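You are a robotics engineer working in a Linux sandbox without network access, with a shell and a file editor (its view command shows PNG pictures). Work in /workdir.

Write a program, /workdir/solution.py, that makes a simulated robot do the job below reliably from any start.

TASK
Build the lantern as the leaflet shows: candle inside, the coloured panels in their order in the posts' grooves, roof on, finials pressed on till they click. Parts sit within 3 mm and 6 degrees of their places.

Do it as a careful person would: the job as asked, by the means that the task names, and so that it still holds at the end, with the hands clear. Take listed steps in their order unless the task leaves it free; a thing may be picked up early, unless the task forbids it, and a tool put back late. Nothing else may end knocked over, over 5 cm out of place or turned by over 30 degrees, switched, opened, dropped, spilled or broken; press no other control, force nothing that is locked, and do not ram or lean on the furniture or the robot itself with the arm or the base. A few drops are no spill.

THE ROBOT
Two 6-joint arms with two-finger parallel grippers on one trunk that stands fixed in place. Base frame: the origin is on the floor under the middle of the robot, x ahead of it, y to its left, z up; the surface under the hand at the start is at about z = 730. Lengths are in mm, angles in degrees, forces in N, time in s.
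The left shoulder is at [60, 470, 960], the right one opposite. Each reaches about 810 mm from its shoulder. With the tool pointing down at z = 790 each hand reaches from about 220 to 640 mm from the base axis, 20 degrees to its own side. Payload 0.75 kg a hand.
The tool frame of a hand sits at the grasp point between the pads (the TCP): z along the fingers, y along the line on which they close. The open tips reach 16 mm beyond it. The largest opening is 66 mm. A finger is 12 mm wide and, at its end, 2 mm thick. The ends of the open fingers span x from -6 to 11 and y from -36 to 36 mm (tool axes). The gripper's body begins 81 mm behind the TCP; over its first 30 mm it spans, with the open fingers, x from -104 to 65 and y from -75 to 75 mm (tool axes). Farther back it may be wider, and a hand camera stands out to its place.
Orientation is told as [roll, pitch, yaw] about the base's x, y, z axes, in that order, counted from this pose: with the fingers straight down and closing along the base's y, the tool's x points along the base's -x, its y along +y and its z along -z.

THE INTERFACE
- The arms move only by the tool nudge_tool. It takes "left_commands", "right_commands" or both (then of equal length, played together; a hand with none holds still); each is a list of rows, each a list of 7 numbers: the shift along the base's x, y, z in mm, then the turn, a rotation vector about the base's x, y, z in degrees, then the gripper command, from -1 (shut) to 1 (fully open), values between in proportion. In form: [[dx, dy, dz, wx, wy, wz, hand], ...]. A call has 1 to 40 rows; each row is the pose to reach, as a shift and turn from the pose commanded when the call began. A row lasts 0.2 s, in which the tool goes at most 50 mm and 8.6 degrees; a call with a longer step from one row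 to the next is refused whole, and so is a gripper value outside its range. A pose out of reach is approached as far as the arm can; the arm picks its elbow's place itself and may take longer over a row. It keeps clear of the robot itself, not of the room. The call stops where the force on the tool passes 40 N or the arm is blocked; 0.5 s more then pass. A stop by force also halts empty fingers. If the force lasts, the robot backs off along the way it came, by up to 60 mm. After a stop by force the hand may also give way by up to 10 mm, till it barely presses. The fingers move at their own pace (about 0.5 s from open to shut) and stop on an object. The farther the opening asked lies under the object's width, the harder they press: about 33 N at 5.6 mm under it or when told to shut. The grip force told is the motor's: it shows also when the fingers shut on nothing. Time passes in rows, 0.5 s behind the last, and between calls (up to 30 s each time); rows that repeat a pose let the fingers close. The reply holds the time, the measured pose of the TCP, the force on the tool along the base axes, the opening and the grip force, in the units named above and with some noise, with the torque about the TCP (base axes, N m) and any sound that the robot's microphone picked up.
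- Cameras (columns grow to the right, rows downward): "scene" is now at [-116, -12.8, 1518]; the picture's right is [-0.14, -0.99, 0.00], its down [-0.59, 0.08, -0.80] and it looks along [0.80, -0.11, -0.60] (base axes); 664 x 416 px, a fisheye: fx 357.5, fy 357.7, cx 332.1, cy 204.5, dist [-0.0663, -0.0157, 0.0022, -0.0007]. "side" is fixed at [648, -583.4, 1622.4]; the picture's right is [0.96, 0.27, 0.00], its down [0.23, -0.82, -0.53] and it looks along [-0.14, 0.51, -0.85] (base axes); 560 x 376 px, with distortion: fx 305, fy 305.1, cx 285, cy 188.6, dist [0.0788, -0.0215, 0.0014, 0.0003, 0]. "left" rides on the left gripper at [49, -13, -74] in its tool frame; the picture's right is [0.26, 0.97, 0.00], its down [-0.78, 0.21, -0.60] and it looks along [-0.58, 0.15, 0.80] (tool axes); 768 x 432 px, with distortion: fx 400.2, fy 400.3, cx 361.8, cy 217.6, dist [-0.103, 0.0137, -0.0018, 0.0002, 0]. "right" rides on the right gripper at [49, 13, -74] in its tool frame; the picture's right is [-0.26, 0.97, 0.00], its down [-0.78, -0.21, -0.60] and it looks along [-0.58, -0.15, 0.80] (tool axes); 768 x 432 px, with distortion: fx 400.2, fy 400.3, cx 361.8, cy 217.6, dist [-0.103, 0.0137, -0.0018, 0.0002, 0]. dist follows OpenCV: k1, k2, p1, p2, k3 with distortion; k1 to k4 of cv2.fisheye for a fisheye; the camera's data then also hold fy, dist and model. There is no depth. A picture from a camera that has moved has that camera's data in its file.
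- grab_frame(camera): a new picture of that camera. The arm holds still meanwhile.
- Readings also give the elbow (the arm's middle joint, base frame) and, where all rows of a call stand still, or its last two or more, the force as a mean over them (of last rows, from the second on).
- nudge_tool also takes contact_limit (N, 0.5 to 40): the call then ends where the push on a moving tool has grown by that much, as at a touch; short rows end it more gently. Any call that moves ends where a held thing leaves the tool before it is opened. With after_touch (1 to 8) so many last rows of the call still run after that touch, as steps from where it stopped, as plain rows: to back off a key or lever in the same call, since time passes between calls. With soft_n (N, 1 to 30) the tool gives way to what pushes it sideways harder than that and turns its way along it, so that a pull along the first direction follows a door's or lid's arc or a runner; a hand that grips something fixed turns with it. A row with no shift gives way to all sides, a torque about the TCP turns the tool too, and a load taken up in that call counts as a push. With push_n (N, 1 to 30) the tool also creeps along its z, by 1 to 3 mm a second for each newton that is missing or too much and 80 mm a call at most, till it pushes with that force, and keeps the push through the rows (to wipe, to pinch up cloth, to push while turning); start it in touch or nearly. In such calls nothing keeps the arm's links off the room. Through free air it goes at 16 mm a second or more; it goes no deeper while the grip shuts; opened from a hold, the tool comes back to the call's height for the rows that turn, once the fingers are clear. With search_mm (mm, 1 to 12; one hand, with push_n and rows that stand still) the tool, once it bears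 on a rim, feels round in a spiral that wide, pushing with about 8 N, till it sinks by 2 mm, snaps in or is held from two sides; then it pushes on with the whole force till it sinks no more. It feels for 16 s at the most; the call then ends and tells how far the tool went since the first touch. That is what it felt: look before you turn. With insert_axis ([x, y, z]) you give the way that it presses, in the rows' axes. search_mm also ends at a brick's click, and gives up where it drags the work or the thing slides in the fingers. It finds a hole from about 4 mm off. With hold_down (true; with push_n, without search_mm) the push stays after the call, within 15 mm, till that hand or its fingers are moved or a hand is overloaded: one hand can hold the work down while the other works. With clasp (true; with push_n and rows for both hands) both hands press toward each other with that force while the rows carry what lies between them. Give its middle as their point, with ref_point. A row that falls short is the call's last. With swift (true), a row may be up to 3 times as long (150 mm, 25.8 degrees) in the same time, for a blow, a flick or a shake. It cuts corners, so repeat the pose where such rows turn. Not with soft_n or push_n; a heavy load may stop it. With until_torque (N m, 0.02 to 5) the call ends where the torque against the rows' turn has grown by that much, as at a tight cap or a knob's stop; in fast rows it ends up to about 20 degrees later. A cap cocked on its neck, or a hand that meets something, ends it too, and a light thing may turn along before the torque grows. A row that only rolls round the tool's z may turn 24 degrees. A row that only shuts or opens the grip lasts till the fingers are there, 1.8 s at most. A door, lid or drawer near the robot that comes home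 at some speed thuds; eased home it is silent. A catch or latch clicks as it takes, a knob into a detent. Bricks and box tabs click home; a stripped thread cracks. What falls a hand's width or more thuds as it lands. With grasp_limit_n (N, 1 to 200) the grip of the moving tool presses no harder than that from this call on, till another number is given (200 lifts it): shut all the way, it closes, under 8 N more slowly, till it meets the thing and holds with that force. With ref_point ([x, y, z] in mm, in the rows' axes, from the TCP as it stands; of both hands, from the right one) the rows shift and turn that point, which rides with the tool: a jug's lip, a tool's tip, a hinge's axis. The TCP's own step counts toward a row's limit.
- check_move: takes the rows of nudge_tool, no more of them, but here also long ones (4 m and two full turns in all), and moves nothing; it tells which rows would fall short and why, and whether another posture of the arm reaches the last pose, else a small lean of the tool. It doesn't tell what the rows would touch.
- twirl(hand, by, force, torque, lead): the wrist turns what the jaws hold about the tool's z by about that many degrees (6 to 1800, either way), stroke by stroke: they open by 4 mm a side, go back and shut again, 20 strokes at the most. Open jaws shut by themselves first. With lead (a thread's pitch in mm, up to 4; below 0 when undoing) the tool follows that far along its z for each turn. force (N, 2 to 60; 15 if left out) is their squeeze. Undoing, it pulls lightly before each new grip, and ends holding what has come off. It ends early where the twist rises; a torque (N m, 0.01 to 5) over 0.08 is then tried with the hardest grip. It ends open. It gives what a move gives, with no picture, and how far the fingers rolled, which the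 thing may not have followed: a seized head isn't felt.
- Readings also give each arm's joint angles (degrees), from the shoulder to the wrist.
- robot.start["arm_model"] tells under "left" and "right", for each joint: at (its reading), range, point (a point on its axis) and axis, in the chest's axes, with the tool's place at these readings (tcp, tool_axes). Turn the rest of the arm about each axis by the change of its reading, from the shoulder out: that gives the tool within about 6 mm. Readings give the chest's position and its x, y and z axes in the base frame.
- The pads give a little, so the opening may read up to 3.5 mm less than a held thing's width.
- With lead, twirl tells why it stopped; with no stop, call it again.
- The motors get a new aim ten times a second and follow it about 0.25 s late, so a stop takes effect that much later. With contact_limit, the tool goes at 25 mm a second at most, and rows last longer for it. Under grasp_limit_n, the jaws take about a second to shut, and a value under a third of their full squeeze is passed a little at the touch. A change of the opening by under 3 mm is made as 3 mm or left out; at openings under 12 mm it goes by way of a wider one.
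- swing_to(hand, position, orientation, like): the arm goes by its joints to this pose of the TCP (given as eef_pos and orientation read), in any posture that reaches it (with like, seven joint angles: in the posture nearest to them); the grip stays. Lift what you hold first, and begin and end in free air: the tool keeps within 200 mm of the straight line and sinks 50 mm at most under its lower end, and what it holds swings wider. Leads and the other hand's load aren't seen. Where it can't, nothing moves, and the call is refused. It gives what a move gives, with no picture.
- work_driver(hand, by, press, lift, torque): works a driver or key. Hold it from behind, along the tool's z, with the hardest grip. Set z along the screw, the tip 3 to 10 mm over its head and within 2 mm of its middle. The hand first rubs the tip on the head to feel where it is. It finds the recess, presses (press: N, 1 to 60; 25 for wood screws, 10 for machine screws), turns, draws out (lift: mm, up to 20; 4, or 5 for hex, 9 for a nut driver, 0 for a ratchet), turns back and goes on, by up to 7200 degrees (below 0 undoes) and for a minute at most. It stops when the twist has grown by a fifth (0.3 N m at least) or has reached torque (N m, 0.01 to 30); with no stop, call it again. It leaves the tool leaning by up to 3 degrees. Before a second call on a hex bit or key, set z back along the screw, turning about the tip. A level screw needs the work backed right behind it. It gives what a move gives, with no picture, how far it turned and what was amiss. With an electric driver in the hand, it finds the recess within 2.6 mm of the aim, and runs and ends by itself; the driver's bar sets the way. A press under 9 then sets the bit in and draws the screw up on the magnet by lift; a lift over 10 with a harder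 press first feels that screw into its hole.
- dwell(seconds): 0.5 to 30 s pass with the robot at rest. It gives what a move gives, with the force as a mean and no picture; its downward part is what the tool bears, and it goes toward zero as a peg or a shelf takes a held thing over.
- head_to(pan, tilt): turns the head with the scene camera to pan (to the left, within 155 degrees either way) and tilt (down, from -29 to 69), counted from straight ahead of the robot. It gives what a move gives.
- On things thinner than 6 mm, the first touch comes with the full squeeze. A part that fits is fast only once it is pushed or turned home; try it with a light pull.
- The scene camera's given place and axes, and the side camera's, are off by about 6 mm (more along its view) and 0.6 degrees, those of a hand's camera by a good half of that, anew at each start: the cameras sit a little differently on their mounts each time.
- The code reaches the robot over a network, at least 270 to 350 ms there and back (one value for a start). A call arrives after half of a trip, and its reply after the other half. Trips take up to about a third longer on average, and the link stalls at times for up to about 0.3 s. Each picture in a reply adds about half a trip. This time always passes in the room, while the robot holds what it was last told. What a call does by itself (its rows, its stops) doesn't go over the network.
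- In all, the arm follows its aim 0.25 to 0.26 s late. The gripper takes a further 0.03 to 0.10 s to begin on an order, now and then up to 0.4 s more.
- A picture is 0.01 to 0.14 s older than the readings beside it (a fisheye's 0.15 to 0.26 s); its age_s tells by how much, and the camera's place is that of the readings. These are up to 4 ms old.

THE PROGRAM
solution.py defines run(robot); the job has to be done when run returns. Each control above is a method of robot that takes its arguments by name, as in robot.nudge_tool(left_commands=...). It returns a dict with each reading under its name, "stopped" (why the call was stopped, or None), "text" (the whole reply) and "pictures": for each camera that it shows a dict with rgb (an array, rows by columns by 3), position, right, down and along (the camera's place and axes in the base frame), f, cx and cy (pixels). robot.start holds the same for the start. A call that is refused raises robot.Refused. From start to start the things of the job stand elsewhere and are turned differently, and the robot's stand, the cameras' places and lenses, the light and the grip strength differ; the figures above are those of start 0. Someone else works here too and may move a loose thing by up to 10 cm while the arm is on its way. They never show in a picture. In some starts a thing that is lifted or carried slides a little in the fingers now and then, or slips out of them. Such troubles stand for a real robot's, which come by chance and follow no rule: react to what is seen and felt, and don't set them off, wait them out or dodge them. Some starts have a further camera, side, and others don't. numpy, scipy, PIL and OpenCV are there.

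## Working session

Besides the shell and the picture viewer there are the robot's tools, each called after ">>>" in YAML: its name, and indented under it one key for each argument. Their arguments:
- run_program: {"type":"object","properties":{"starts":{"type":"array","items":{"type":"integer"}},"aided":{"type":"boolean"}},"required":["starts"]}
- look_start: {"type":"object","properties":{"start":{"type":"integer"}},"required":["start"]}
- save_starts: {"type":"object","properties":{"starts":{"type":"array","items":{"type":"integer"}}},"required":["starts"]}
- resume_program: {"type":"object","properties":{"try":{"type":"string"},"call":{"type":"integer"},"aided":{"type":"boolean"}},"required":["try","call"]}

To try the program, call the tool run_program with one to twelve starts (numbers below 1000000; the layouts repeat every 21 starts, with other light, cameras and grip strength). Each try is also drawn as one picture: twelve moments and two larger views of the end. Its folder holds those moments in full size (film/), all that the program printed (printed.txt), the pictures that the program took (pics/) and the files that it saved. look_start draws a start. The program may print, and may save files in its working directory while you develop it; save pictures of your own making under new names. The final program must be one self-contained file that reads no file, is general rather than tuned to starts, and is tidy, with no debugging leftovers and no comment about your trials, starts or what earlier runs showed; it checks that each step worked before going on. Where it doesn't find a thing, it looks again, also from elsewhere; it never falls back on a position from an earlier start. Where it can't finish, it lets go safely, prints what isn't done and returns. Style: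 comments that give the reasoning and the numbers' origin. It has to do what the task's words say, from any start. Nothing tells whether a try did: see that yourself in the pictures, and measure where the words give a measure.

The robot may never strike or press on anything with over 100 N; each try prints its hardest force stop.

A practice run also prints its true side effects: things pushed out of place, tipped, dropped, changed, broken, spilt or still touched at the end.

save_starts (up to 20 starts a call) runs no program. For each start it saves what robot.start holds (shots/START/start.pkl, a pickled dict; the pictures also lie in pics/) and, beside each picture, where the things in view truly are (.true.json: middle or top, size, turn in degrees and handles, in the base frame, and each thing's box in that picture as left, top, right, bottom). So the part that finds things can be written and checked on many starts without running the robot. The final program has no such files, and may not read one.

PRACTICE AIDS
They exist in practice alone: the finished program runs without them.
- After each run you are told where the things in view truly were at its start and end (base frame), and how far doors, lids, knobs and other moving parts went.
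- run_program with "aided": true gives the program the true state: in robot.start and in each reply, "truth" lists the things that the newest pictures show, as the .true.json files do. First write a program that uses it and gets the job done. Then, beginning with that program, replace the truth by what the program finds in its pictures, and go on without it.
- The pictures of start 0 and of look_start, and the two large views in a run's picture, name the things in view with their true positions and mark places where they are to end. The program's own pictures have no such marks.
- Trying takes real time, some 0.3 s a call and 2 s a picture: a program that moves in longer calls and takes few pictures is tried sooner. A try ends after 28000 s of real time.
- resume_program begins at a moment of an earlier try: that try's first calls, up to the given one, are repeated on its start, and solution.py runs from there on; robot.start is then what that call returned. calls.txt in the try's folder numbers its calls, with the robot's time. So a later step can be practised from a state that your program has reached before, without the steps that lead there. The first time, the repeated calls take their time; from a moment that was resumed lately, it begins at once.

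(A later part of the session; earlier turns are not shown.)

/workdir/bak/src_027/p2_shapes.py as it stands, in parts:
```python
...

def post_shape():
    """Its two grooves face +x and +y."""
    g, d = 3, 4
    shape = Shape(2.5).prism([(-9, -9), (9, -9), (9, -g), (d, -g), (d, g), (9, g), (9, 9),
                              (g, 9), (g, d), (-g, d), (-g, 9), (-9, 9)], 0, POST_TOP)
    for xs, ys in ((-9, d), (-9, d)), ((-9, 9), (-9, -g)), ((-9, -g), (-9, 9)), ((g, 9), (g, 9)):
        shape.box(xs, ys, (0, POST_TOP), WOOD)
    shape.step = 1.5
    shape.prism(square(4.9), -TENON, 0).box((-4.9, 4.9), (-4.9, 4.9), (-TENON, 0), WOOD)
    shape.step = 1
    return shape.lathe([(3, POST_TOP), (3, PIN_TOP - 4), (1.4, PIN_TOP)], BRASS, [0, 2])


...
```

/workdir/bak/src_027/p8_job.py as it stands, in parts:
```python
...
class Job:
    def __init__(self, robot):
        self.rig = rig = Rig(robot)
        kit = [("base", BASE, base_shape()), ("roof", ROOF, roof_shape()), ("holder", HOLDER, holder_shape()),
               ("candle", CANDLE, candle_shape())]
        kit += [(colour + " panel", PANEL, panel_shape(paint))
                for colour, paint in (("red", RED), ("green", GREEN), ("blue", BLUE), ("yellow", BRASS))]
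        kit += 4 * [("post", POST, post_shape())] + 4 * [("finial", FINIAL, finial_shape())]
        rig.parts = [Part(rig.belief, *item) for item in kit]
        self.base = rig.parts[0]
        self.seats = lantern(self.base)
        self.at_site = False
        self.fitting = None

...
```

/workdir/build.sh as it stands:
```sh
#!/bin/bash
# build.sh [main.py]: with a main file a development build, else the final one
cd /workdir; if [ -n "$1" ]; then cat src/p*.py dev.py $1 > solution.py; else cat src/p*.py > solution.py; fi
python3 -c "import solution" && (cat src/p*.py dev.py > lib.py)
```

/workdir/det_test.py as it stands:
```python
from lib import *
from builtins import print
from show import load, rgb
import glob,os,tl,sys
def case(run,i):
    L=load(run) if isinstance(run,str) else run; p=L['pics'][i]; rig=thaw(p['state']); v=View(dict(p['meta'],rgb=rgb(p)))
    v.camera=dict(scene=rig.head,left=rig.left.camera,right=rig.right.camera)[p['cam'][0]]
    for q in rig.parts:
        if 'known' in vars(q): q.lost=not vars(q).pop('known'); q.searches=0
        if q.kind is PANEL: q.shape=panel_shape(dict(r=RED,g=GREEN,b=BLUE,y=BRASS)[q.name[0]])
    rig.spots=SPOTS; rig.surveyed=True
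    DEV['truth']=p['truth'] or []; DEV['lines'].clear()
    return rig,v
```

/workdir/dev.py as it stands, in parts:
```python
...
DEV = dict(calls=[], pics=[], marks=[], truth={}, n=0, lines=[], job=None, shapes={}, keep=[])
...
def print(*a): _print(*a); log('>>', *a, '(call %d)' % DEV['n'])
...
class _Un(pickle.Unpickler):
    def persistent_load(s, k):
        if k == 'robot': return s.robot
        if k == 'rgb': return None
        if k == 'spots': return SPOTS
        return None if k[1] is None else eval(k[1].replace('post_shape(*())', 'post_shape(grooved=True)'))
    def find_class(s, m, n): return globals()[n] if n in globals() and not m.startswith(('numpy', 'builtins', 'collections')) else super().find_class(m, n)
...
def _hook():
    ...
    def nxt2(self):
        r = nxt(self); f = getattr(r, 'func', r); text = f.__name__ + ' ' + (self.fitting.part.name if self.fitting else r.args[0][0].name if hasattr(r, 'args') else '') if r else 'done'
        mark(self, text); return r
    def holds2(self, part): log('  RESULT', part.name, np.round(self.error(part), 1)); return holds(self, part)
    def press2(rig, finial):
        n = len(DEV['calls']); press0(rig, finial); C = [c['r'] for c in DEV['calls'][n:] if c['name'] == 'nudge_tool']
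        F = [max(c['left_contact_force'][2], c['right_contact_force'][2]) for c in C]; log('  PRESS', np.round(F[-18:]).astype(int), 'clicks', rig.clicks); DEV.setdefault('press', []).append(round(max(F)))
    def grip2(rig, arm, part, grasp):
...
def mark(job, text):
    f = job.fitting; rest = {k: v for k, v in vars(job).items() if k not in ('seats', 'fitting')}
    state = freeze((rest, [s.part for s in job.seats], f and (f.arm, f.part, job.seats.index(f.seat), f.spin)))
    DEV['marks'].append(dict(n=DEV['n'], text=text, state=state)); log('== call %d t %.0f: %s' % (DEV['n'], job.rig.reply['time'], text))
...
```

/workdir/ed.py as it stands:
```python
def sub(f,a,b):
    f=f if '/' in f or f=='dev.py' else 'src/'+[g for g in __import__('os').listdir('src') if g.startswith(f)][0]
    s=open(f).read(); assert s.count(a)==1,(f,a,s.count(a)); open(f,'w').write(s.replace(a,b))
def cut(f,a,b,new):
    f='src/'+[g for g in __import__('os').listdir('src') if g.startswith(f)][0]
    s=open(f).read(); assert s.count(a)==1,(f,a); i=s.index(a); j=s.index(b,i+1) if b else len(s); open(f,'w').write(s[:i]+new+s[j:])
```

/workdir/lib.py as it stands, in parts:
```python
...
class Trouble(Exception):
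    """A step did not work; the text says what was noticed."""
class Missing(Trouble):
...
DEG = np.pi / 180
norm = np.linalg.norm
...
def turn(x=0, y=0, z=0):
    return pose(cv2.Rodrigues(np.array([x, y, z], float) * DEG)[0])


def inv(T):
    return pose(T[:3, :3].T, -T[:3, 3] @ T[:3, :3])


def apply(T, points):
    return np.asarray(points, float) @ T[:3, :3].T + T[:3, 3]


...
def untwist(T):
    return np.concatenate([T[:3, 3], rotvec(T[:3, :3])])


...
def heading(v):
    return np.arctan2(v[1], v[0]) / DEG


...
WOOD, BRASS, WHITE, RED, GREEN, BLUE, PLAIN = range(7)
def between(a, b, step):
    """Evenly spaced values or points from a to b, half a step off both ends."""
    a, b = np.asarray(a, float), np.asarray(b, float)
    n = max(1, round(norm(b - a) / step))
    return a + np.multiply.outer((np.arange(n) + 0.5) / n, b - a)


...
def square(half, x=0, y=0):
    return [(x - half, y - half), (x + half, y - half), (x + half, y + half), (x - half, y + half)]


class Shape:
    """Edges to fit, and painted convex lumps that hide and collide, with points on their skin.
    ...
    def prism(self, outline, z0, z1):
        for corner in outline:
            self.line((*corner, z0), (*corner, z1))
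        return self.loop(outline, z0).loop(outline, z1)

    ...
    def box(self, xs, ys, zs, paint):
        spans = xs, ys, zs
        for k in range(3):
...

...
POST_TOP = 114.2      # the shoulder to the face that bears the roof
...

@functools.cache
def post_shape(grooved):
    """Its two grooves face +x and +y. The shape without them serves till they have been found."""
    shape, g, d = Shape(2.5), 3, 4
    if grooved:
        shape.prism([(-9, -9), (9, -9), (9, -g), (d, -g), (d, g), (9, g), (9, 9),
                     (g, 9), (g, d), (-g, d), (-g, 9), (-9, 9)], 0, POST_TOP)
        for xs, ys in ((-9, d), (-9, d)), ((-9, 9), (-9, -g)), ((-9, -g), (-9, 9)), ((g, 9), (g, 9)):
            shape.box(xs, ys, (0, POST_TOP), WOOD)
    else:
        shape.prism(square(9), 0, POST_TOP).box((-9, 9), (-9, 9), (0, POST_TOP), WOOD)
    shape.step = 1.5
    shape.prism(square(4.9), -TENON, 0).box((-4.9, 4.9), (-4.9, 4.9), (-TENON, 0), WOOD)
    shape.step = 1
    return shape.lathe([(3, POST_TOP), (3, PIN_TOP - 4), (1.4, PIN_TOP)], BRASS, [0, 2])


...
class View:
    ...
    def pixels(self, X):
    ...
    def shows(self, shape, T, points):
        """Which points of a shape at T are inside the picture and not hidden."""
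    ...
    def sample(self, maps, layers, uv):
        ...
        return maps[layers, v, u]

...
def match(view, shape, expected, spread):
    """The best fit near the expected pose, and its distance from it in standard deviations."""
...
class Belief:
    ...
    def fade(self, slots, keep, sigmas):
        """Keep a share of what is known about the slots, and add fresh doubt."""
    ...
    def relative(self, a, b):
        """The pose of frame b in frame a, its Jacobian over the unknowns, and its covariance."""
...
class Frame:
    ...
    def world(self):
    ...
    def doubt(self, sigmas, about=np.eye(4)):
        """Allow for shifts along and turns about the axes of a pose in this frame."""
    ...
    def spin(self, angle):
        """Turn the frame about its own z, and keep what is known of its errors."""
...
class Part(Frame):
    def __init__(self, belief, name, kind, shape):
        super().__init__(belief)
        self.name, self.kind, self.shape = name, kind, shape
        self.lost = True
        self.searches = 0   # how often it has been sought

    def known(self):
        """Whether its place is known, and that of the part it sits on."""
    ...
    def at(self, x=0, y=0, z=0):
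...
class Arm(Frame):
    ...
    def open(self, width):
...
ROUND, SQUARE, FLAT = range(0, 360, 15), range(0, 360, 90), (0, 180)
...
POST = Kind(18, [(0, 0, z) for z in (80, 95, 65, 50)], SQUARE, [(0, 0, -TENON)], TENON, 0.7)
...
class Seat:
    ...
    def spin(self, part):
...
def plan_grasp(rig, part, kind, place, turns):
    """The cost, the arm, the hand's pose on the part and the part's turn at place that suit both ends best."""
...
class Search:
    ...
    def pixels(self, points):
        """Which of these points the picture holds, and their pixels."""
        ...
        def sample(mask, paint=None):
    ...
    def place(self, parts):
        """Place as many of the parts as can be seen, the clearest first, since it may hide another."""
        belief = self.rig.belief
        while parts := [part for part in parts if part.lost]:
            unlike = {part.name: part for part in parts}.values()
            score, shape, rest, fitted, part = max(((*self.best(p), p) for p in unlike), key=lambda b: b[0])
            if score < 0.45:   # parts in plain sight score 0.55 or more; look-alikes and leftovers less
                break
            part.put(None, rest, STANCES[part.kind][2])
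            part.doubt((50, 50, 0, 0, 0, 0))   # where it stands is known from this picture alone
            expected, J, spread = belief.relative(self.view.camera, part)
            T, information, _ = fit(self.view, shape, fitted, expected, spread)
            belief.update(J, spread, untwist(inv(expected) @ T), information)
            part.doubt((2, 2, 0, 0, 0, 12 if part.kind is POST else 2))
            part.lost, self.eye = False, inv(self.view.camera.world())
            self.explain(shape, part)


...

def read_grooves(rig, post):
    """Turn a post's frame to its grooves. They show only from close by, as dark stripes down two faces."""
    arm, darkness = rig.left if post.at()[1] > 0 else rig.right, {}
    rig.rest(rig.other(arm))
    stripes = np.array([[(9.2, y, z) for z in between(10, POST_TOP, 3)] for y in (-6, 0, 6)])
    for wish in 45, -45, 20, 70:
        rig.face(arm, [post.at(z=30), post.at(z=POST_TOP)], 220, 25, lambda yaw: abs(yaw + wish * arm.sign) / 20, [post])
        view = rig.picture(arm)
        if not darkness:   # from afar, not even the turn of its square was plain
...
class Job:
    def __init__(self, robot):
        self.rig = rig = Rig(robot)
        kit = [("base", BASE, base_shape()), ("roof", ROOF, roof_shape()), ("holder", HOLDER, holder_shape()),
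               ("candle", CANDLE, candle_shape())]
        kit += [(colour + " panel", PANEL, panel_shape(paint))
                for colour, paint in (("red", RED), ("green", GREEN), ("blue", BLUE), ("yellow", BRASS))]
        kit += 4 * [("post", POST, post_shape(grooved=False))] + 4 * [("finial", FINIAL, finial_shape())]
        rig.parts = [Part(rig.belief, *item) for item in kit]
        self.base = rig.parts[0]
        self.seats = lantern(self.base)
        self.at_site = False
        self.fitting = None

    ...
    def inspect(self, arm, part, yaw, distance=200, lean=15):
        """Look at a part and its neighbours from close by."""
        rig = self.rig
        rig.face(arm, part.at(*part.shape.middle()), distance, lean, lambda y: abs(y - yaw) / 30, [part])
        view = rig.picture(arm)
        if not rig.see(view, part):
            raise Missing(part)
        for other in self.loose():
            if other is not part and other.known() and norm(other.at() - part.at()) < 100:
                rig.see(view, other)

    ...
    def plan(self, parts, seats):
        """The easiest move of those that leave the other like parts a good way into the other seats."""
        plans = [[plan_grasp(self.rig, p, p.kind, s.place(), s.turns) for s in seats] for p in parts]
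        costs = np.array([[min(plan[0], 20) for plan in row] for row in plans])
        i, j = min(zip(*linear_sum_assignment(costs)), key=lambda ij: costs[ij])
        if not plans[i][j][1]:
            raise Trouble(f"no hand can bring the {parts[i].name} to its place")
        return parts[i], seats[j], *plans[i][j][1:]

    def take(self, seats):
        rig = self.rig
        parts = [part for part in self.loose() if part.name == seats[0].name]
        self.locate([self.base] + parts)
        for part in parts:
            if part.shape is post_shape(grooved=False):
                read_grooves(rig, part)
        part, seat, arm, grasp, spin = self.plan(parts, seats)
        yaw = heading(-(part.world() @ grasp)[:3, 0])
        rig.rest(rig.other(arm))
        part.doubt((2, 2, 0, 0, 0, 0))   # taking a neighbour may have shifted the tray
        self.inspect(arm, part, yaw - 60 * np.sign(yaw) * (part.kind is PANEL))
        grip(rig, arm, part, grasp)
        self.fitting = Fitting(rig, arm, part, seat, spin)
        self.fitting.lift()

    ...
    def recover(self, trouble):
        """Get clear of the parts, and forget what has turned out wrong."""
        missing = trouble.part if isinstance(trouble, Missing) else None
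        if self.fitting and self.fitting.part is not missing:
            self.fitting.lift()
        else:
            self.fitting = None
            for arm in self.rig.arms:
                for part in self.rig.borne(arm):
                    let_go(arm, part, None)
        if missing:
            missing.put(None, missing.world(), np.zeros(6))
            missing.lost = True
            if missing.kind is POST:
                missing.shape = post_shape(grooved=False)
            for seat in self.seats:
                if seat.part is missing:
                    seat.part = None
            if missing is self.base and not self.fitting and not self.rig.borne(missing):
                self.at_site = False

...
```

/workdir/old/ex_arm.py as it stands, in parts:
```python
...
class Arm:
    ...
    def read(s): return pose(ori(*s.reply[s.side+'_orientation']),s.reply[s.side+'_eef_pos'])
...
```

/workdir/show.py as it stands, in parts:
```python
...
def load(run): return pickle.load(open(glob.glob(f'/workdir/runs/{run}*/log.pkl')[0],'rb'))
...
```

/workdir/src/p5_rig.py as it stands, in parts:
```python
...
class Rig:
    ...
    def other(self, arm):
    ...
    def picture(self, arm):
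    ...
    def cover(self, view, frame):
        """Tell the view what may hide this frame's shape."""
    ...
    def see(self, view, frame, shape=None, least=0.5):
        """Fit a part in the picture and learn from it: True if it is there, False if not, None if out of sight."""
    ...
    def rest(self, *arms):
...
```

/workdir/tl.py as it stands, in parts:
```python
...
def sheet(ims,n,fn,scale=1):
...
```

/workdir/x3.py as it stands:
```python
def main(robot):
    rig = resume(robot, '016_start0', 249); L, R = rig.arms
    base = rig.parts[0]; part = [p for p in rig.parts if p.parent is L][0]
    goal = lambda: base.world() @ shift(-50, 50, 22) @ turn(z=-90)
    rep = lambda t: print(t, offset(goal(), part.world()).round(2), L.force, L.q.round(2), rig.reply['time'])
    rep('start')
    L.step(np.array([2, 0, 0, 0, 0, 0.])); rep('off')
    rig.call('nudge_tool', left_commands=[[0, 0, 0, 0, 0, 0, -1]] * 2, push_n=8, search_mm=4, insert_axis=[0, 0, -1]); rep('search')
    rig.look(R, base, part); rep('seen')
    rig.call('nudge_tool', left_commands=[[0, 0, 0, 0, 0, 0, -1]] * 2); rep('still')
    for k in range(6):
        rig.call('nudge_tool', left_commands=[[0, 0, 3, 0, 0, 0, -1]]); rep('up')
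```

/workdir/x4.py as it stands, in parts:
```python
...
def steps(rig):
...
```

```bash
cd /workdir && cat > lg.sh <<'E'
#!/bin/bash
# lg.sh RUN [from-regex] [n]: compact log
f=$(ls -d runs/$1*)/dev.txt
grep -v '^   \(steer\|peck\|rub\)' $f | awk -v pat="${2:-.}" '$0~pat{p=1} p' | grep -v "${4:-^$}" | head -${3:-60} | cut -c1-165
E
chmod +x lg.sh; ./lg.sh 028_start109 . 100 'True found\|look off\|watch off\|not in view'; echo; ./lg.sh 028_start106 'take post' 70 'True found\|look off\|watch off\|not in view'
```

```text
== call 2 t 6: fetch_base 
  SEARCH pic 0 roof [ 547. -409.  735.] err [ 4. 11. -2.] yaw -6 true -94.0 tilt 0 [0.8]
  SEARCH pic 0 base [527. -85. 730.] err [-1. 12.  0.] yaw 1 true -90.0 tilt 0 [1.05]
  SEARCH pic 0 red panel [ 575. -270.  734.] err [ 1. 12. -2.] yaw 86 true -94.0 tilt 2 [-1.0, -1.0, 0.77]
  SEARCH pic 0 green panel [ 621. -272.  734.] err [ 3. 13. -2.] yaw 89 true -94.0 tilt 2 [-1.0, -1.0, -1.0, 0.85]
  SEARCH pic 0 blue panel [ 529. -267.  734.] err [ 1. 12. -2.] yaw 84 true -94.0 tilt 2 [-1.0, 0.87]
  SEARCH pic 0 yellow panel [ 487. -265.  733.] err [ 2. 11. -2.] yaw 81 true -94.0 tilt 2 [0.92]
  SEARCH pic 0 post [587. 203. 750.] err [-7. 10. -1.] yaw 7 true 0.0 tilt 0 [0.87, 0.79, 0.68, 0.65]
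  SEARCH pic 0 post [587. 263. 750.] err [-6. 10. -2.] yaw 7 true -90.0 tilt 0 [0.87, 0.79, 0.68, 0.65]
  SEARCH pic 0 post [589. 145. 751.] err [-4. 11. -1.] yaw 13 true 0.0 tilt 0 [0.87, 0.79, 0.68, 0.65]
  SEARCH pic 0 post [590.  85. 750.] err [-4. 11. -1.] yaw 8 true -90.0 tilt 0 [0.87, 0.79, 0.68, 0.65]
  SEARCH pic 0 holder [413. 188. 734.] err [-6.  8.  2.] yaw -0 true 72.0 tilt 7 [0.84]
  SEARCH pic 0 candle [498. 272. 733.] err [-6.  9. -3.] yaw -0 true 146.0 tilt 0 [0.73]
  SEARCH pic 0 finial [469.  77. 734.] err [-4.  9. -1.] yaw 0 true -90.0 tilt 0 [0.82, 0.79, 0.81, 0.75]
  SEARCH pic 0 finial [520. 132. 734.] err [-5.  9. -2.] yaw -0 true -90.0 tilt 0 [0.82, 0.79, 0.81, 0.75]
  SEARCH pic 0 finial [469. 132. 734.] err [-4.  8. -1.] yaw -0 true -90.0 tilt 0 [0.82, 0.79, 0.81, 0.75]
  SEARCH pic 0 finial [521.  77. 734.] err [-4.  9. -2.] yaw 0 true -90.0 tilt 0 [0.82, 0.79, 0.81, 0.75]
  grip 52.8 33.0 call 20
== call 30 t 64: fetch_base 
== call 41 t 91: take holder
  plan holder [413. 184. 734.] -> [318. -13. 738.] left lean 0 pads [ 0.  0. 26.] yaws -45 -61 2.2s
  grip 47.0 32.5 call 50
== call 51 t 110: set_in holder
  RESULT holder [1.  0.7 0.7]
== call 80 t 156: take candle
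  plan candle [500. 268. 733.] -> [319. -14. 761.] left lean 0 pads [ 0.  0. 17.] yaws 30 -76 1.2s
  grip 35.6 32.6 call 92
== call 93 t 178: set_in candle
  RESULT candle [ 1.1 -1.4  0.5]
== call 117 t 219: take post
  GROOVES [587. 198. 754.] err [-6.  5.  2.] yaw -102 true 0.0 tilt 0
  GROOVES [589. 259. 755.] err [-4.  5.  4.] yaw -101 true -90.0 tilt 0
  GROOVES [590. 138. 754.] err [-2.  4.  2.] yaw -1 true 0.0 tilt 0
  GROOVES [592.  78. 752.] err [-1.  4.  1.] yaw -90 true -90.0 tilt 0
  plan post [589. 199. 755.] -> [271.  37. 752.] left lean 15 pads [ 0.  0. 95.] yaws -12 -1 1.2s
   pic 32 post: False found 0.39 surprise 2.0 n 248 move [ 0.2  1.9  0.5  0.2 -0.1 -0. ] 
  grip 17.2 33.0 call 135
== call 136 t 251: set_in post
  RESULT post [ 1.3 -0.3  1. ]
== call 165 t 308: take post
  plan post [590. 138. 753.] -> [269. -64. 752.] left lean 25 pads [ 0.  0. 95.] yaws -1 -1 0.6s
   pic 43 post: False found 0.13 surprise 1.6 n 264 move [ 2.7  2.3  0.   0.  -0.   0.2] 
>> Trouble: the post is not where it was (call 168)
== call 168 t 314: take post
== call 168 t 314: take post
  SEARCH pic 44 post [569.  87. 751.] err [-1.  6. -1.] yaw 9 true -93.0 tilt 0 [0.7]
  GROOVES [569.  85. 752.] err [-0.  3.  0.] yaw -94 true -93.0 tilt 0
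  plan post [590. 259. 755.] -> [269. -64. 752.] left lean 15 pads [ 0.  0. 80.] yaws -101 -1 0.6s
   pic 46 post: False found 0.74 surprise 6.9 n 219 move [ -4.2 -13.7  -1.9  -1.    0.2   1.2] 
>> Trouble: the post is not where it was (call 177)
== call 177 t 334: take post
== call 177 t 334: take post
  SEARCH pic 47 post [581. 265. 750.] err [-2.  5. -1.] yaw 5 true -94.0 tilt 0 [0.68]
  GROOVES [580. 264. 753.] err [-3.  3.  1.] yaw -95 true -94.0 tilt 0
  plan post [580. 264. 753.] -> [269. -63. 752.] left lean 10 pads [ 0.  0. 80.] yaws -95 -1 0.6s
  grip 17.2 33.1 call 199
== call 200 t 374: set_in post
  RESULT post [0.3 0.8 0.3]
== call 237 t 442: take post
  plan post [568.  85. 752.] -> [371.  35. 752.] left lean 30 pads [ 0.  0. 80.] yaws -4 -91 0.3s
   pic 60 post: False found 0.24 surprise 3.7 n 305 move [ 3.8 -0.  -1.3 -0.3  0.1 -0.4] 
   pic 60 finial: False found 0.18 surprise 2.7 n 85 move [-6.6  3.5  3.5  0.5  0.5  0.1] 
   pic 60 finial: False found 0.02 surprise 1.3 n 74 move [-3.3  1.2  0.7 -0.  -0.   0. ] 
  grip 16.9 33.1 call 248
== call 249 t 463: set_in post
  RESULT post [1.2 0.1 1.4]
== call 289 t 534: take post
>> Trouble: no hand can bring the post to its place (call 289)
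== call 289 t 534: take post
== call 289 t 534: take post
>> Trouble: no hand can bring the post to its place (call 289)
== call 289 t 534: take post
== call 289 t 534: take post
>> Trouble: no hand can bring the post to its place (call 289)
== call 289 t 534: take post
== call 289 t 534: take post
>> Trouble: no hand can bring the post to its place (call 289)
== call 289 t 534: take post
== call 289 t 534: take post
>> Trouble: no hand can bring the post to its place (call 289)
== call 289 t 534: take post
== call 289 t 534: take post
>> Trouble: no hand can bring the post to its place (call 289)
== call 289 t 534: take post
== call 289 t 534: take post
>> Trouble: no hand can bring the post to its place (call 289)
== call 289 t 534: take post
== call 289 t 534: take post
>> Trouble: no hand can bring the post to its place (call 289)
== call 289 t 534: take post
>> Not done: a post is not in place; a blue panel is not in place; a green panel is not in place; a yellow panel is not in place; a red panel is not in place; a roof

== call 120 t 221: take post
  GROOVES [593. 141. 752.] err [-0. -2.  1.] yaw -102 true 0.0 tilt 0
  GROOVES [596. 201. 751.] err [ 4. -3. -1.] yaw -92 true -90.0 tilt 0
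  GROOVES [598.  80. 751.] err [ 4. -3. -0.] yaw -1 true 0.0 tilt 0
  GROOVES [595.  21. 750.] err [ 3. -3. -1.] yaw -91 true -90.0 tilt 0
  plan post [596. 201. 750.] -> [266.  40. 752.] left lean 15 pads [ 0.  0. 95.] yaws -2 -1 1.0s
  grip 17.0 32.5 call 146
== call 147 t 263: set_in post
   pic 50 post: False found 0.84 surprise 6.8 n 379 move [ 1.9 -5.3 -0.7 -3.1 -1.1  0.1] 
  RESULT post [0.1 1.  2. ]
== call 244 t 420: take post
  plan post [594. 141. 752.] -> [365.  40. 752.] left lean 20 pads [ 0.  0. 95.] yaws -11 -91 0.5s
   pic 61 post: False found 0.43 surprise 2.9 n 355 move [ 0.8  3.7 -1.1  0.4 -0.2  0.3] 
>> Trouble: the post is not where it was (call 247)
== call 247 t 426: take post
== call 247 t 426: take post
  SEARCH pic 62 post [594. 142. 751.] err [ 2. -1. -1.] yaw 13 true 0.0 tilt 0 [0.85]
  GROOVES [593. 141. 752.] err [ 3. -2.  0.] yaw -16 true 0.0 tilt 0
  plan post [593. 141. 752.] -> [263. -59. 752.] left lean 25 pads [ 0.  0. 95.] yaws -16 -1 0.4s
   pic 65 post: False found 0.32 surprise 3.8 n 261 move [ 2.3 -1.6 -1.4 -0.7 -0.5  0.5] 
>> Trouble: the post is not where it was (call 258)
== call 258 t 450: take post
== call 258 t 450: take post
  SEARCH pic 66 post [594. 140. 751.] err [ 2. -3. -0.] yaw 10 true 0.0 tilt 0 [0.89]
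  GROOVES [594. 141. 753.] err [ 2. -2.  1.] yaw -2 true 0.0 tilt 0
  plan post [598.  79. 752.] -> [263. -59. 752.] left lean 30 pads [ 0.  0. 95.] yaws 0 -1 0.4s
   pic 68 post: False found 0.83 surprise 5.0 n 265 move [-3.8  1.3  0.5  0.8  1.2  0.5] 
>> Trouble: the post is not where it was (call 267)
== call 267 t 469: take post
== call 267 t 469: take post
  SEARCH pic 69 post [595.  80. 751.] err [ 3. -2. -1.] yaw 4 true 0.0 tilt 0 [0.95]
  GROOVES [592.  82. 753.] err [ 0. -1.  2.] yaw -101 true 0.0 tilt 0
  plan post [594. 140. 753.] -> [263. -59. 752.] left lean 25 pads [ 0.  0. 95.] yaws -2 -1 0.4s
  grip 17.0 32.9 call 290
== call 291 t 509: set_in post
   pic 80 post: False found 0.73 surprise 6.2 n 190 move [ 1.  -1.1 -2.3 -0.5 -0.6 -0.4] 
   pic 86 post: False found 0.73 surprise 6.2 n 191 move [ 1.1 -1.1 -2.2 -0.6 -0.6 -0.3] 
   pic 91 post: False found 0.92 surprise 6.6 n 292 move [-6.1 -1.9  0.3 -0.8  2.8 -0.4] 
  RESULT post [1.  0.8 2.2]
== call 384 t 665: take post
  plan post [593.  80. 753.] -> [364.  39. 752.] left lean 35 pads [ 0.  0. 80.] yaws -11 -92 0.1s
   pic 103 post: False found 0.43 surprise 1.3 n 255 move [ 0.2  1.4 -0.3  0.2 -0.2  0.4] 
  grip 39.9 0.0 call 390
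>> Trouble: the post is not where it was (call 390)
== call 390 t 676: take post
== call 390 t 676: take post
  SEARCH pic 104 post [595.  81. 751.] err [ 3. -2. -1.] yaw 4 true 0.0 tilt 0 [0.92]
  GROOVES [593.  80. 752.] err [ 1. -3.  1.] yaw -1 true 0.0 tilt 0
  plan post [594.  20. 751.] -> [364.  39. 752.] left lean 45 pads [ 0.  0. 80.] yaws -2 -92 0.3s
  grip 16.8 33.4 call 414
== call 415 t 719: set_in post
  RESULT post [0.6 0.8 0.5]
== call 443 t 774: take post
>> Trouble: no hand can bring the post to its place (call 443)
== call 443 t 774: take post
== call 443 t 774: take post
>> Trouble: no hand can bring the post to its place (call 443)
== call 443 t 774: take post
== call 443 t 774: take post
>> Trouble: no hand can bring the post to its place (call 443)
== call 443 t 774: take post
== call 443 t 774: take post
>> Trouble: no hand can bring the post to its place (call 443)
== call 443 t 774: take post
== call 443 t 774: take post
>> Trouble: no hand can bring the post to its place (call 443)
== call 443 t 774: take post
== call 443 t 774: take post
>> Trouble: no hand can bring the post to its place (call 443)
== call 443 t 774: take post
```

```bash
cd /workdir && python3 - <<'E'
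from show import *
L=load('028_start109'); last=None
for c in L['calls'][:200]:
    t=[t for t in c['r'].get('truth') or [] if t['name'].endswith('finial')]
    if len(t)==4 and (last is None or np.abs(np.subtract(t[0]['centre'],last)).max()>.5):
        last=t[0]['centre']; print(c['n'],c['name'],c['r'].get('time'),last,t[0]['yaw'],c['r'].get('left_eef_pos'),c['r'].get('left_contact_force'))
L=load('028_start106')
for c in L['calls'][385:391]: print(c['n'],c['name'],[c['r'].get(k) for k in('time','stopped','left_opening','left_eef_pos','left_contact_force')],np.round(c['kw'].get('left_commands',[[0]])[-1],1),len(c['kw'].get('left_commands',[])))
E
grep -n -B3 GROOVES runs/028_start109/dev.txt | head -12 | cut -c1-150; python3 show.py 028_start109 28 29 30 31 -k 1
```

```text
1 nudge_tool 2.8 [473.0, 123.0, 751.0] -90.0 [306.3, 419.2, 1036.1] [5.6, -1.0, 2.4]
136 nudge_tool 251.4 [468.0, 129.0, 757.0] -92.0 [591.1, 197.1, 870.4] [0.9, 0.1, -9.4]
137 nudge_tool 255.7 [454.0, 138.0, 751.0] -93.0 [270.1, 28.1, 912.2] [0.5, -2.2, 3.4]
200 nudge_tool 374.5 [452.0, 137.0, 751.0] -93.0 [579.3, 260.9, 864.8] [-0.3, 1.0, -4.3]
386 nudge_tool [671.6, None, 65.9, [506.1, 94.0, 872.3], [-6.1, 4.7, -0.7]] [0. 0. 0. 0. 0. 0. 1.] 2
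387 grab_frame [None, None, None, None, None] [0] 0
388 nudge_tool [674.0, None, 39.9, [506.4, 94.2, 872.4], [4.7, -3.5, 1.0]] [0.  0.  0.  0.  0.  0.  0.2] 2
389 nudge_tool [675.8, None, 39.9, [567.4, 94.1, 874.1], [-2.6, 1.9, 1.9]] [ 60.5   7.4   2.1  -3.6 -15.6   6.    0.2] 4
390 grab_frame [None, None, None, None, None] [0] 0
391 nudge_tool [679.0, None, 39.9, [569.5, 90.5, 1020.5], [0.4, -1.5, -3.6]] [ -4.1   0.3 177.8  -1.7  -1.1  -0.6   0.2] 7
111-  RESULT candle [ 1.1 -1.4  0.5]
112-== call 117 t 219: take post
113-   pic 28 post: True found 0.72 surprise 2.1 n 259 move [ -1.9  -3.5   4.2  -0.3  -0.6 -18.6] 
114:  GROOVES [587. 198. 754.] err [-6.  5.  2.] yaw -102 true 0.0 tilt 0
115-   pic 29 post: True found 0.64 surprise 2.4 n 258 move [-1.5  0.4 -1.8  0.3  0.5  0.5] 
116:  GROOVES [589. 259. 755.] err [-4.  5.  4.] yaw -101 true -90.0 tilt 0
117-   pic 30 post: True found 0.72 surprise 2.0 n 264 move [-3.6  2.4  2.8  0.3  0.5 16. ] 
118:  GROOVES [590. 138. 754.] err [-2.  4.  2.] yaw -1 true 0.0 tilt 0
119-   pic 31 post: True found 0.72 surprise 1.9 n 265 move [-2.5 -1.3  1.6  0.4  0.6 -8.5] 
120:  GROOVES [592.  78. 752.] err [-1.  4.  1.] yaw -90 true -90.0 tilt 0
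--
171-== call 168 t 314: take post
```

View /workdir/v/a.png

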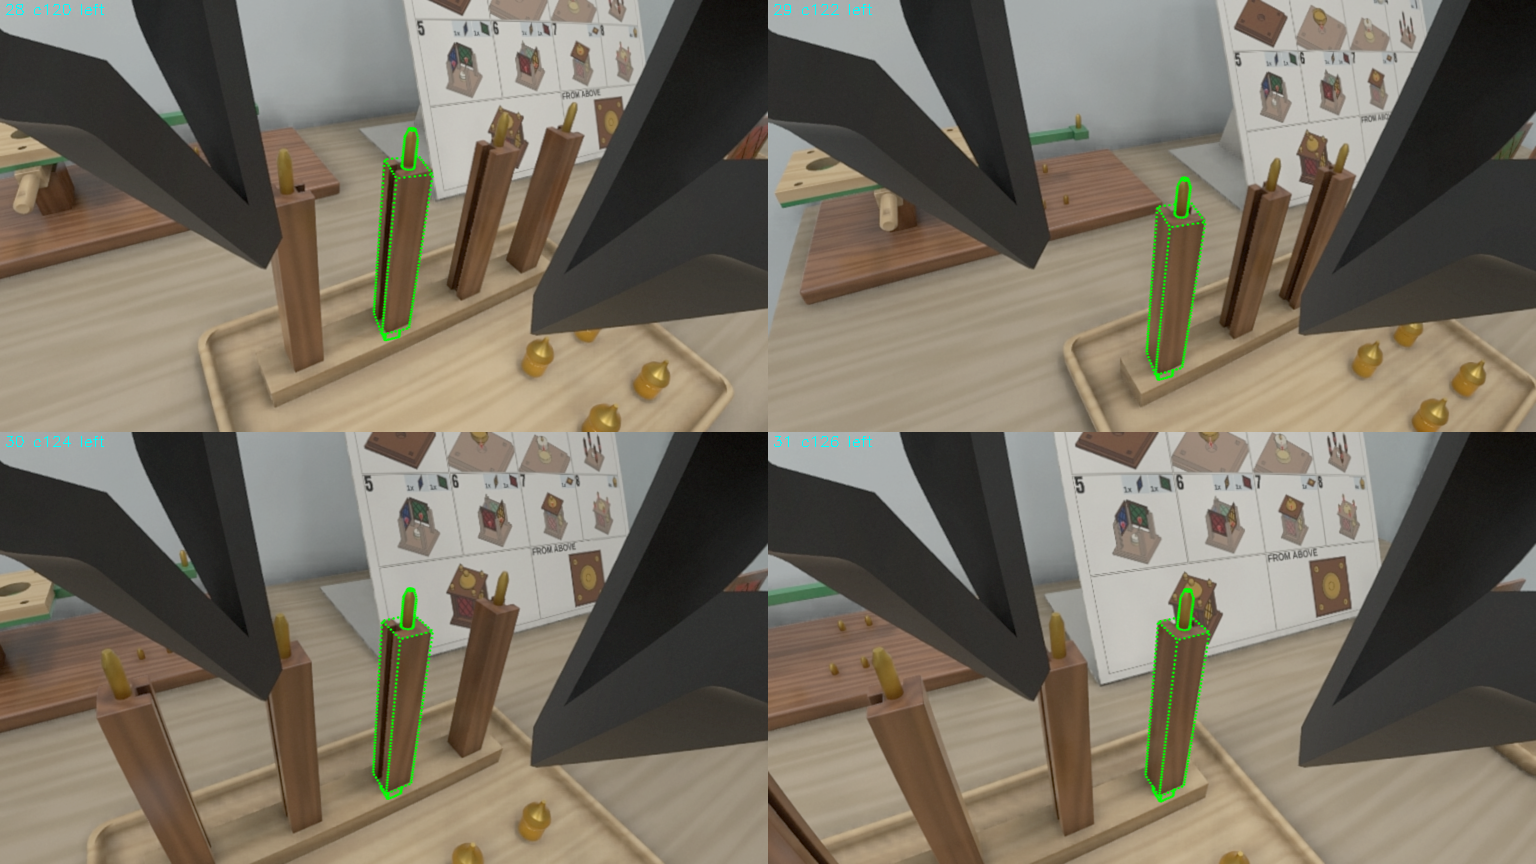

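```bash
cd /workdir && cat > q.py <<'E'
from det_test import *
stripes = np.array([[(9.2, y, z) for z in between(10, POST_TOP, 3)] for y in (-6, 0, 6)])
plain=post_shape(grooved=False); G=post_shape(grooved=True)
def misfit(view,T):
    out=[]
    for face in SQUARE:
        F=T@turn(z=face); shown=np.all([view.shows(plain,F,s) for s in stripes],0); az=abs(heading(inv(F)[:3,3]))
        if shown.sum()>10 and az<75:
            a,m,b=view.sample(view.logs[None,...,0],0,view.pixels(apply(F,stripes[:,shown])))
            d=np.median([a-m,b-m],1); out.append(np.abs(np.minimum(d,.4)-.4*(face<180)).max())
    return out
for r in sys.argv[1:]:
    L=load(r); txt=open(glob.glob('runs/'+r+'/dev.txt')[0]).read()
    for i in map(int,re.findall(r'pic (\d+) post.*\n  GROOVES',txt)):
        rig,v=case(L,i); p=L['pics'][i]; T=p['fits'][0]['T']
        post=min([q for q in rig.parts if q.kind is POST],key=lambda q:norm(apply(inv(v.camera.world()),q.at())-T[:3,3])); rig.cover(v,post)
        true=min([t for t in p['truth'] if 'post' in t['name']],key=lambda t:norm(post.at()[:2]-t['centre'][:2]))['yaw']
        post.doubt((2,2,1,0,0,0)); sc=[]
        for k in range(12):
            E,J,S=rig.belief.relative(v.camera,post); T,_,found,sur=match(v,G,E,S); post.spin(30)
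            m=misfit(v,T); sc.append((found-sum(m)-.003*sur**2,found,len(m),(heading((v.camera.world()@T)[:3,0])-true+180)%360-180))
        sc.sort(reverse=True); o=[s for s in sc if abs((s[3]-sc[0][3]+180)%360-180)>7]
        print(r[-3:],i,' | '.join('%.2f f%.2f n%d @%.0f'%s for s in sc[:1]+o[:2]))
E
(python3 q.py 028_start100 028_start109 > /tmp/a.txt 2>&1 & python3 q.py 028_start106 > /tmp/b.txt 2>&1; wait); cat /tmp/a.txt /tmp/b.txt | cut -c1-200 | tail -40
```

```text
100 26 0.65 f0.72 n2 @-1 | 0.51 f0.59 n2 @25 | 0.33 f0.38 n1 @-42
100 27 0.75 f0.82 n2 @0 | 0.50 f0.59 n1 @-110 | 0.49 f0.51 n1 @149
100 28 0.65 f0.79 n2 @-1 | 0.55 f0.62 n1 @59 | 0.36 f0.41 n1 @-31
100 29 0.74 f0.79 n2 @0 | 0.37 f0.41 n1 @-31 | 0.35 f0.40 n1 @-124
109 28 0.72 f0.81 n2 @0 | 0.58 f0.68 n1 @-129 | 0.56 f0.65 n2 @-71
109 29 0.56 f0.66 n2 @-11 | 0.53 f0.60 n1 @-41 | 0.42 f0.65 n2 @19
109 30 0.69 f0.78 n2 @0 | 0.63 f0.70 n1 @-129 | 0.33 f0.75 n1 @-32
109 31 0.65 f0.73 n2 @-0 | 0.54 f0.61 n1 @58 | 0.54 f0.61 n1 @-41
109 45 0.68 f0.76 n2 @-1 | 0.57 f0.62 n1 @63 | 0.55 f0.60 n1 @-35
109 48 0.75 f0.86 n2 @-1 | 0.47 f0.65 n2 @30 | 0.22 f0.37 n1 @59
106 26 0.73 f0.80 n2 @-1 | 0.63 f0.72 n1 @-128 | 0.47 f0.60 n1 @-109
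106 27 0.63 f0.76 n2 @-2 | 0.48 f0.58 n1 @-39 | 0.42 f0.61 n2 @22
106 28 0.78 f0.82 n2 @-1 | 0.53 f0.60 n1 @-107 | 0.40 f0.61 n2 @-65
106 29 0.66 f0.74 n2 @-1 | 0.59 f0.61 n1 @60 | 0.53 f0.59 n1 @-38
106 64 0.53 f0.57 n1 @43 | 0.50 f0.66 n2 @12 | 0.44 f0.67 n2 @-16
106 67 0.74 f0.83 n2 @-1 | 0.29 f0.45 n1 @-32 | 0.29 f0.76 n2 @-92
106 70 0.74 f0.78 n2 @-1 | 0.34 f0.42 n1 @-117 | 0.32 f0.41 n1 @-28
106 105 0.77 f0.81 n2 @-1 | 0.48 f0.60 n1 @-107 | 0.27 f0.70 n2 @-91
```

```bash
cd /workdir && sed -i 's/post.doubt((2,2,1,0,0,0)); sc=\[\]/post.doubt((2,2,2,0,0,0)); sc=[]; rig.belief.fade(post.slots[5:],0,[4]); t0=time.process_time()/; s/range(12)/range(36)/; s/post.spin(30)/post.spin(10)/; s/found-sum(m)-/found-sum(m)-.3*(2-len(m))-/; s/print(r\[-3:\],i,/print(r[-3:],i,round(time.process_time()-t0),/' q.py; (python3 q.py 028_start100 028_start109 > /tmp/a.txt 2>&1 & python3 q.py 028_start106 > /tmp/b.txt 2>&1; wait); cat /tmp/a.txt /tmp/b.txt | cut -c1-200 | tail -40;  python3 show.py 028_start109 29 -k 4 -b 340,180,480,400 -r -o b; python3 show.py 028_start106 64 -k 4 -b 340,130,480,380 -r -o c; python3 -c "
import cv2,tl
tl.sheet([cv2.imread('v/%s.png'%n)[...,::-1] for n in 'bc'],2,'v/a.png')"
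```

```text
100 26 13 0.65 f0.72 n2 @-1 | 0.52 f0.60 n2 @22 | 0.50 f0.59 n2 @18
100 27 13 0.76 f0.82 n2 @-0 | 0.40 f0.61 n2 @-67 | 0.35 f0.45 n2 @-157
100 28 13 0.65 f0.78 n2 @-1 | 0.45 f0.62 n2 @27 | 0.42 f0.63 n2 @20
100 29 13 0.74 f0.79 n2 @0 | 0.50 f0.64 n2 @-70 | 0.46 f0.63 n2 @-69
109 28 13 0.73 f0.81 n2 @0 | 0.57 f0.65 n2 @-73 | 0.41 f0.62 n2 @-68
109 29 13 0.66 f0.79 n2 @-0 | 0.39 f0.63 n2 @22 | 0.39 f0.60 n2 @29
109 30 14 0.73 f0.78 n2 @-0 | 0.49 f0.61 n2 @-74 | 0.39 f0.65 n2 @-67
109 31 14 0.65 f0.73 n2 @-0 | 0.52 f0.61 n2 @19 | 0.48 f0.60 n2 @23
109 45 13 0.69 f0.76 n2 @-1 | 0.50 f0.60 n2 @19 | 0.47 f0.58 n2 @27
109 48 13 0.75 f0.86 n2 @-1 | 0.46 f0.64 n2 @30 | 0.44 f0.64 n2 @30
106 26 13 0.72 f0.80 n2 @-1 | 0.47 f0.62 n2 @-68 | 0.41 f0.60 n2 @-65
106 27 13 0.63 f0.76 n2 @-2 | 0.43 f0.64 n2 @18 | 0.41 f0.60 n2 @22
106 28 12 0.78 f0.82 n2 @-1 | 0.44 f0.62 n2 @-69 | 0.39 f0.61 n2 @-63
106 29 14 0.65 f0.73 n2 @-1 | 0.51 f0.61 n2 @25 | 0.50 f0.60 n2 @21
106 64 14 0.64 f0.77 n2 @-0 | 0.55 f0.72 n2 @-8 | 0.44 f0.67 n2 @-18
106 67 13 0.75 f0.82 n2 @-1 | 0.44 f0.58 n2 @-72 | 0.42 f0.58 n2 @-59
106 70 14 0.75 f0.78 n2 @-1 | 0.46 f0.63 n2 @-68 | 0.40 f0.63 n2 @-66
106 105 13 0.77 f0.81 n2 @-1 | 0.42 f0.63 n2 @-69 | 0.40 f0.63 n2 @-67
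```

View /workdir/v/a.png

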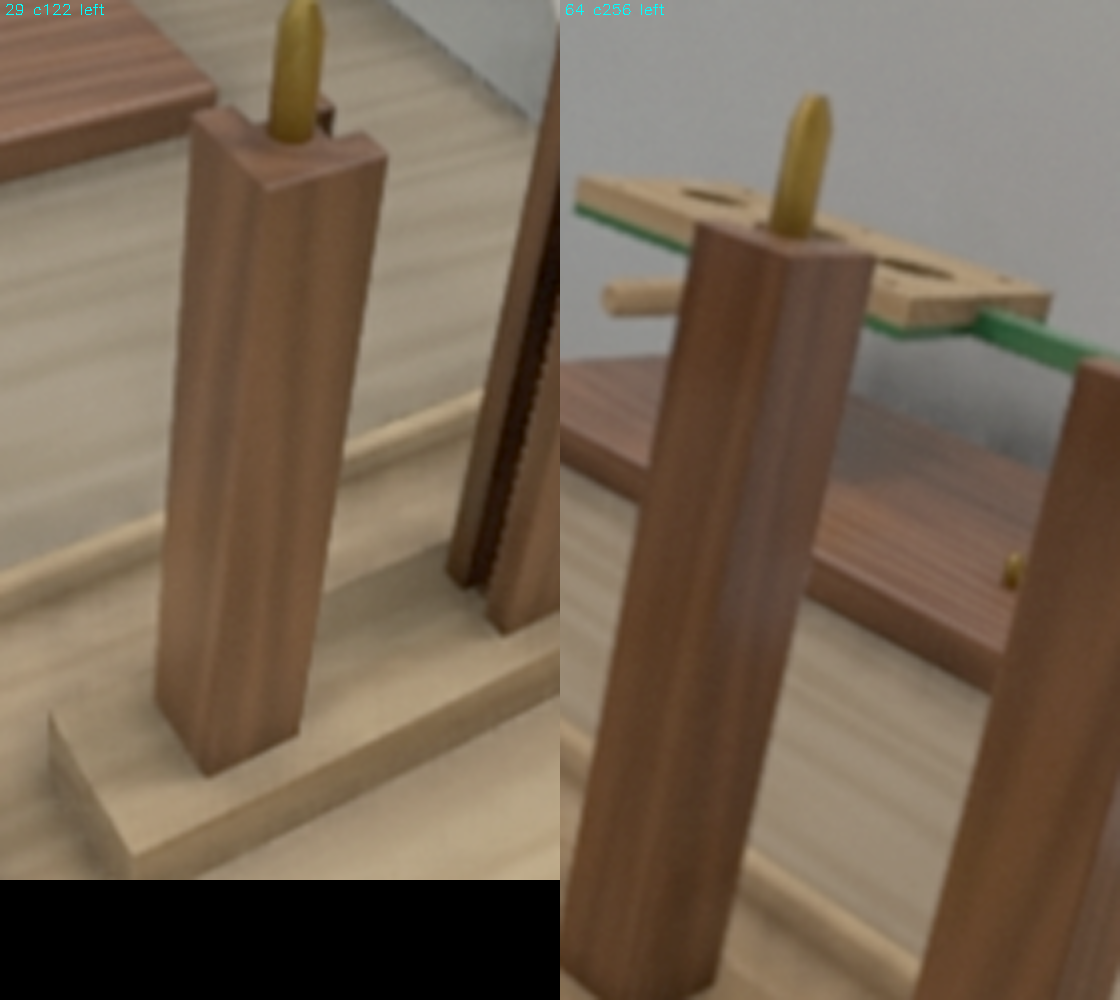

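```bash
cd /workdir && python3 - <<'E'
from ed import *
cut('p2','@functools.cache\ndef post_shape','    shape.step = 1.5\n    shape.prism(square(4.9)','''def post_shape():
    """Its two grooves face +x and +y."""
    g, d = 3, 4
    shape = Shape(2.5).prism([(-9, -9), (9, -9), (9, -g), (d, -g), (d, g), (9, g), (9, 9),
                              (g, 9), (g, d), (-g, d), (-g, 9), (-9, 9)], 0, POST_TOP)
    for xs, ys in ((-9, d), (-9, d)), ((-9, 9), (-9, -g)), ((-9, -g), (-9, 9)), ((g, 9), (g, 9)):
        shape.box(xs, ys, (0, POST_TOP), WOOD)
''')
sub('p4','''        self.searches = 0   # how often it has been sought
''','''        self.searches = 0     # how often it has been sought
        self.guessed = True   # whether its turn is; that of a post doesn't show from afar
''')
sub('p7','''            part.doubt((2, 2, 0, 0, 0, 12 if part.kind is POST else 2))
            part.lost, self.eye = False, inv(self.view.camera.world())
''','''            part.doubt((2, 2, 0, 0, 0, 2))
            part.lost, part.guessed, self.eye = False, part.kind is POST, inv(self.view.camera.world())
''')
cut('p7','def read_grooves(',None,'''def stripe_misfit(view, shape, T):
    """How badly the two faces that a post at T would show agree with the picture's dark stripes.

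    A groove is darker than its lands by 0.4 or more in log brightness, the grain by 0.1 at most."""
    lines, misfits = np.array([[(9.2, y, z) for z in between(10, POST_TOP, 3)] for y in (-6, 0, 6)]), []
    for face in SQUARE:
        points = apply(turn(z=face), lines)
        shown = np.all([view.shows(shape, T, line) for line in points], 0)
        if shown.sum() > 10 and abs(heading(inv(T @ turn(z=face))[:3, 3])) < 75:
            left, middle, right = view.sample(view.logs[None, ..., 0], 0, view.pixels(apply(T, points[:, shown])))
            darkness = np.minimum(np.median([left - middle, right - middle], 1), 0.4)
            misfits.append(np.abs(darkness - 0.4 * (face < 180)).max())
    return sum(misfits) + 0.3 * (2 - len(misfits))   # opposite faces differ, so two neighbouring ones tell all


def read_grooves(rig, post):
    """Find a post's turn from close by. Its grain is as strong as its corners, so all turns are tried in small steps."""
    arm = rig.left if post.at()[1] > 0 else rig.right
    rig.rest(rig.other(arm))
    post.doubt((1, 1, 2, 0, 0, 0))
    rig.belief.fade(post.slots[5:], 0, [4])
    for wish in 50, 70, -45, 20:
        rig.face(arm, [post.at(z=30), post.at(z=POST_TOP)], 220, 25, lambda yaw: abs(yaw + wish * arm.sign) / 20, [post])
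        view, trials = rig.picture(arm), []
        rig.cover(view, post)
        for angle in range(0, 360, 10):
            expected, _, spread = rig.belief.relative(view.camera, post)
            T, _, found, surprise = match(view, post.shape, expected, spread)
            score = found - stripe_misfit(view, post.shape, T) - 0.003 * surprise ** 2
            trials.append((score, angle + untwist(inv(expected) @ T)[5]))
            post.spin(10)
        score, angle = max(trials)
        if score > 0.55 and all(s < score - 0.08 for s, a in trials if np.cos((a - angle) * DEG) < np.cos(7 * DEG)):
            post.spin(angle)
            if rig.see(view, post):
                post.guessed = False
                return
    raise Missing(post)
''')
sub('p8','post_shape(grooved=False))]','post_shape())]')
sub('p8','if part.shape is post_shape(grooved=False):','if part.guessed:')
sub('p8','''            if missing.kind is POST:
                missing.shape = post_shape(grooved=False)
''','')
sub('p8','other.known() and norm','other.known() and not other.guessed and norm')
sub('p8','''        if not plans[i][j][1]:
            raise Trouble(f"no hand can bring the {parts[i].name} to its place")
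        return parts[i], seats[j], *plans[i][j][1:]
''','''        part, seat, (_, arm, grasp, spin) = parts[i], seats[j], plans[i][j]
        if not arm and part.kind is POST:   # set it in turned wrongly; from there it can be taken anew
            _, arm, grasp, spin = plan_grasp(self.rig, part, POST, seat.place(), SQUARE)
        if not arm:
            raise Trouble(f"no hand can bring the {part.name} to its place")
        return part, seat, arm, grasp, spin
''')
sub('dev.py',"eval(k[1].replace('post_shape(*())', 'post_shape(grooved=True)'))","eval(re.sub(r'post_shape.*', 'post_shape()', k[1]))")
sub('dev.py',"        mark(self, text); return r","        if not DEV['marks'] or DEV['marks'][-1]['n'] != DEV['n']: mark(self, text)\n        return r")
E
./build.sh x0.py
```

```text
(no output)
```

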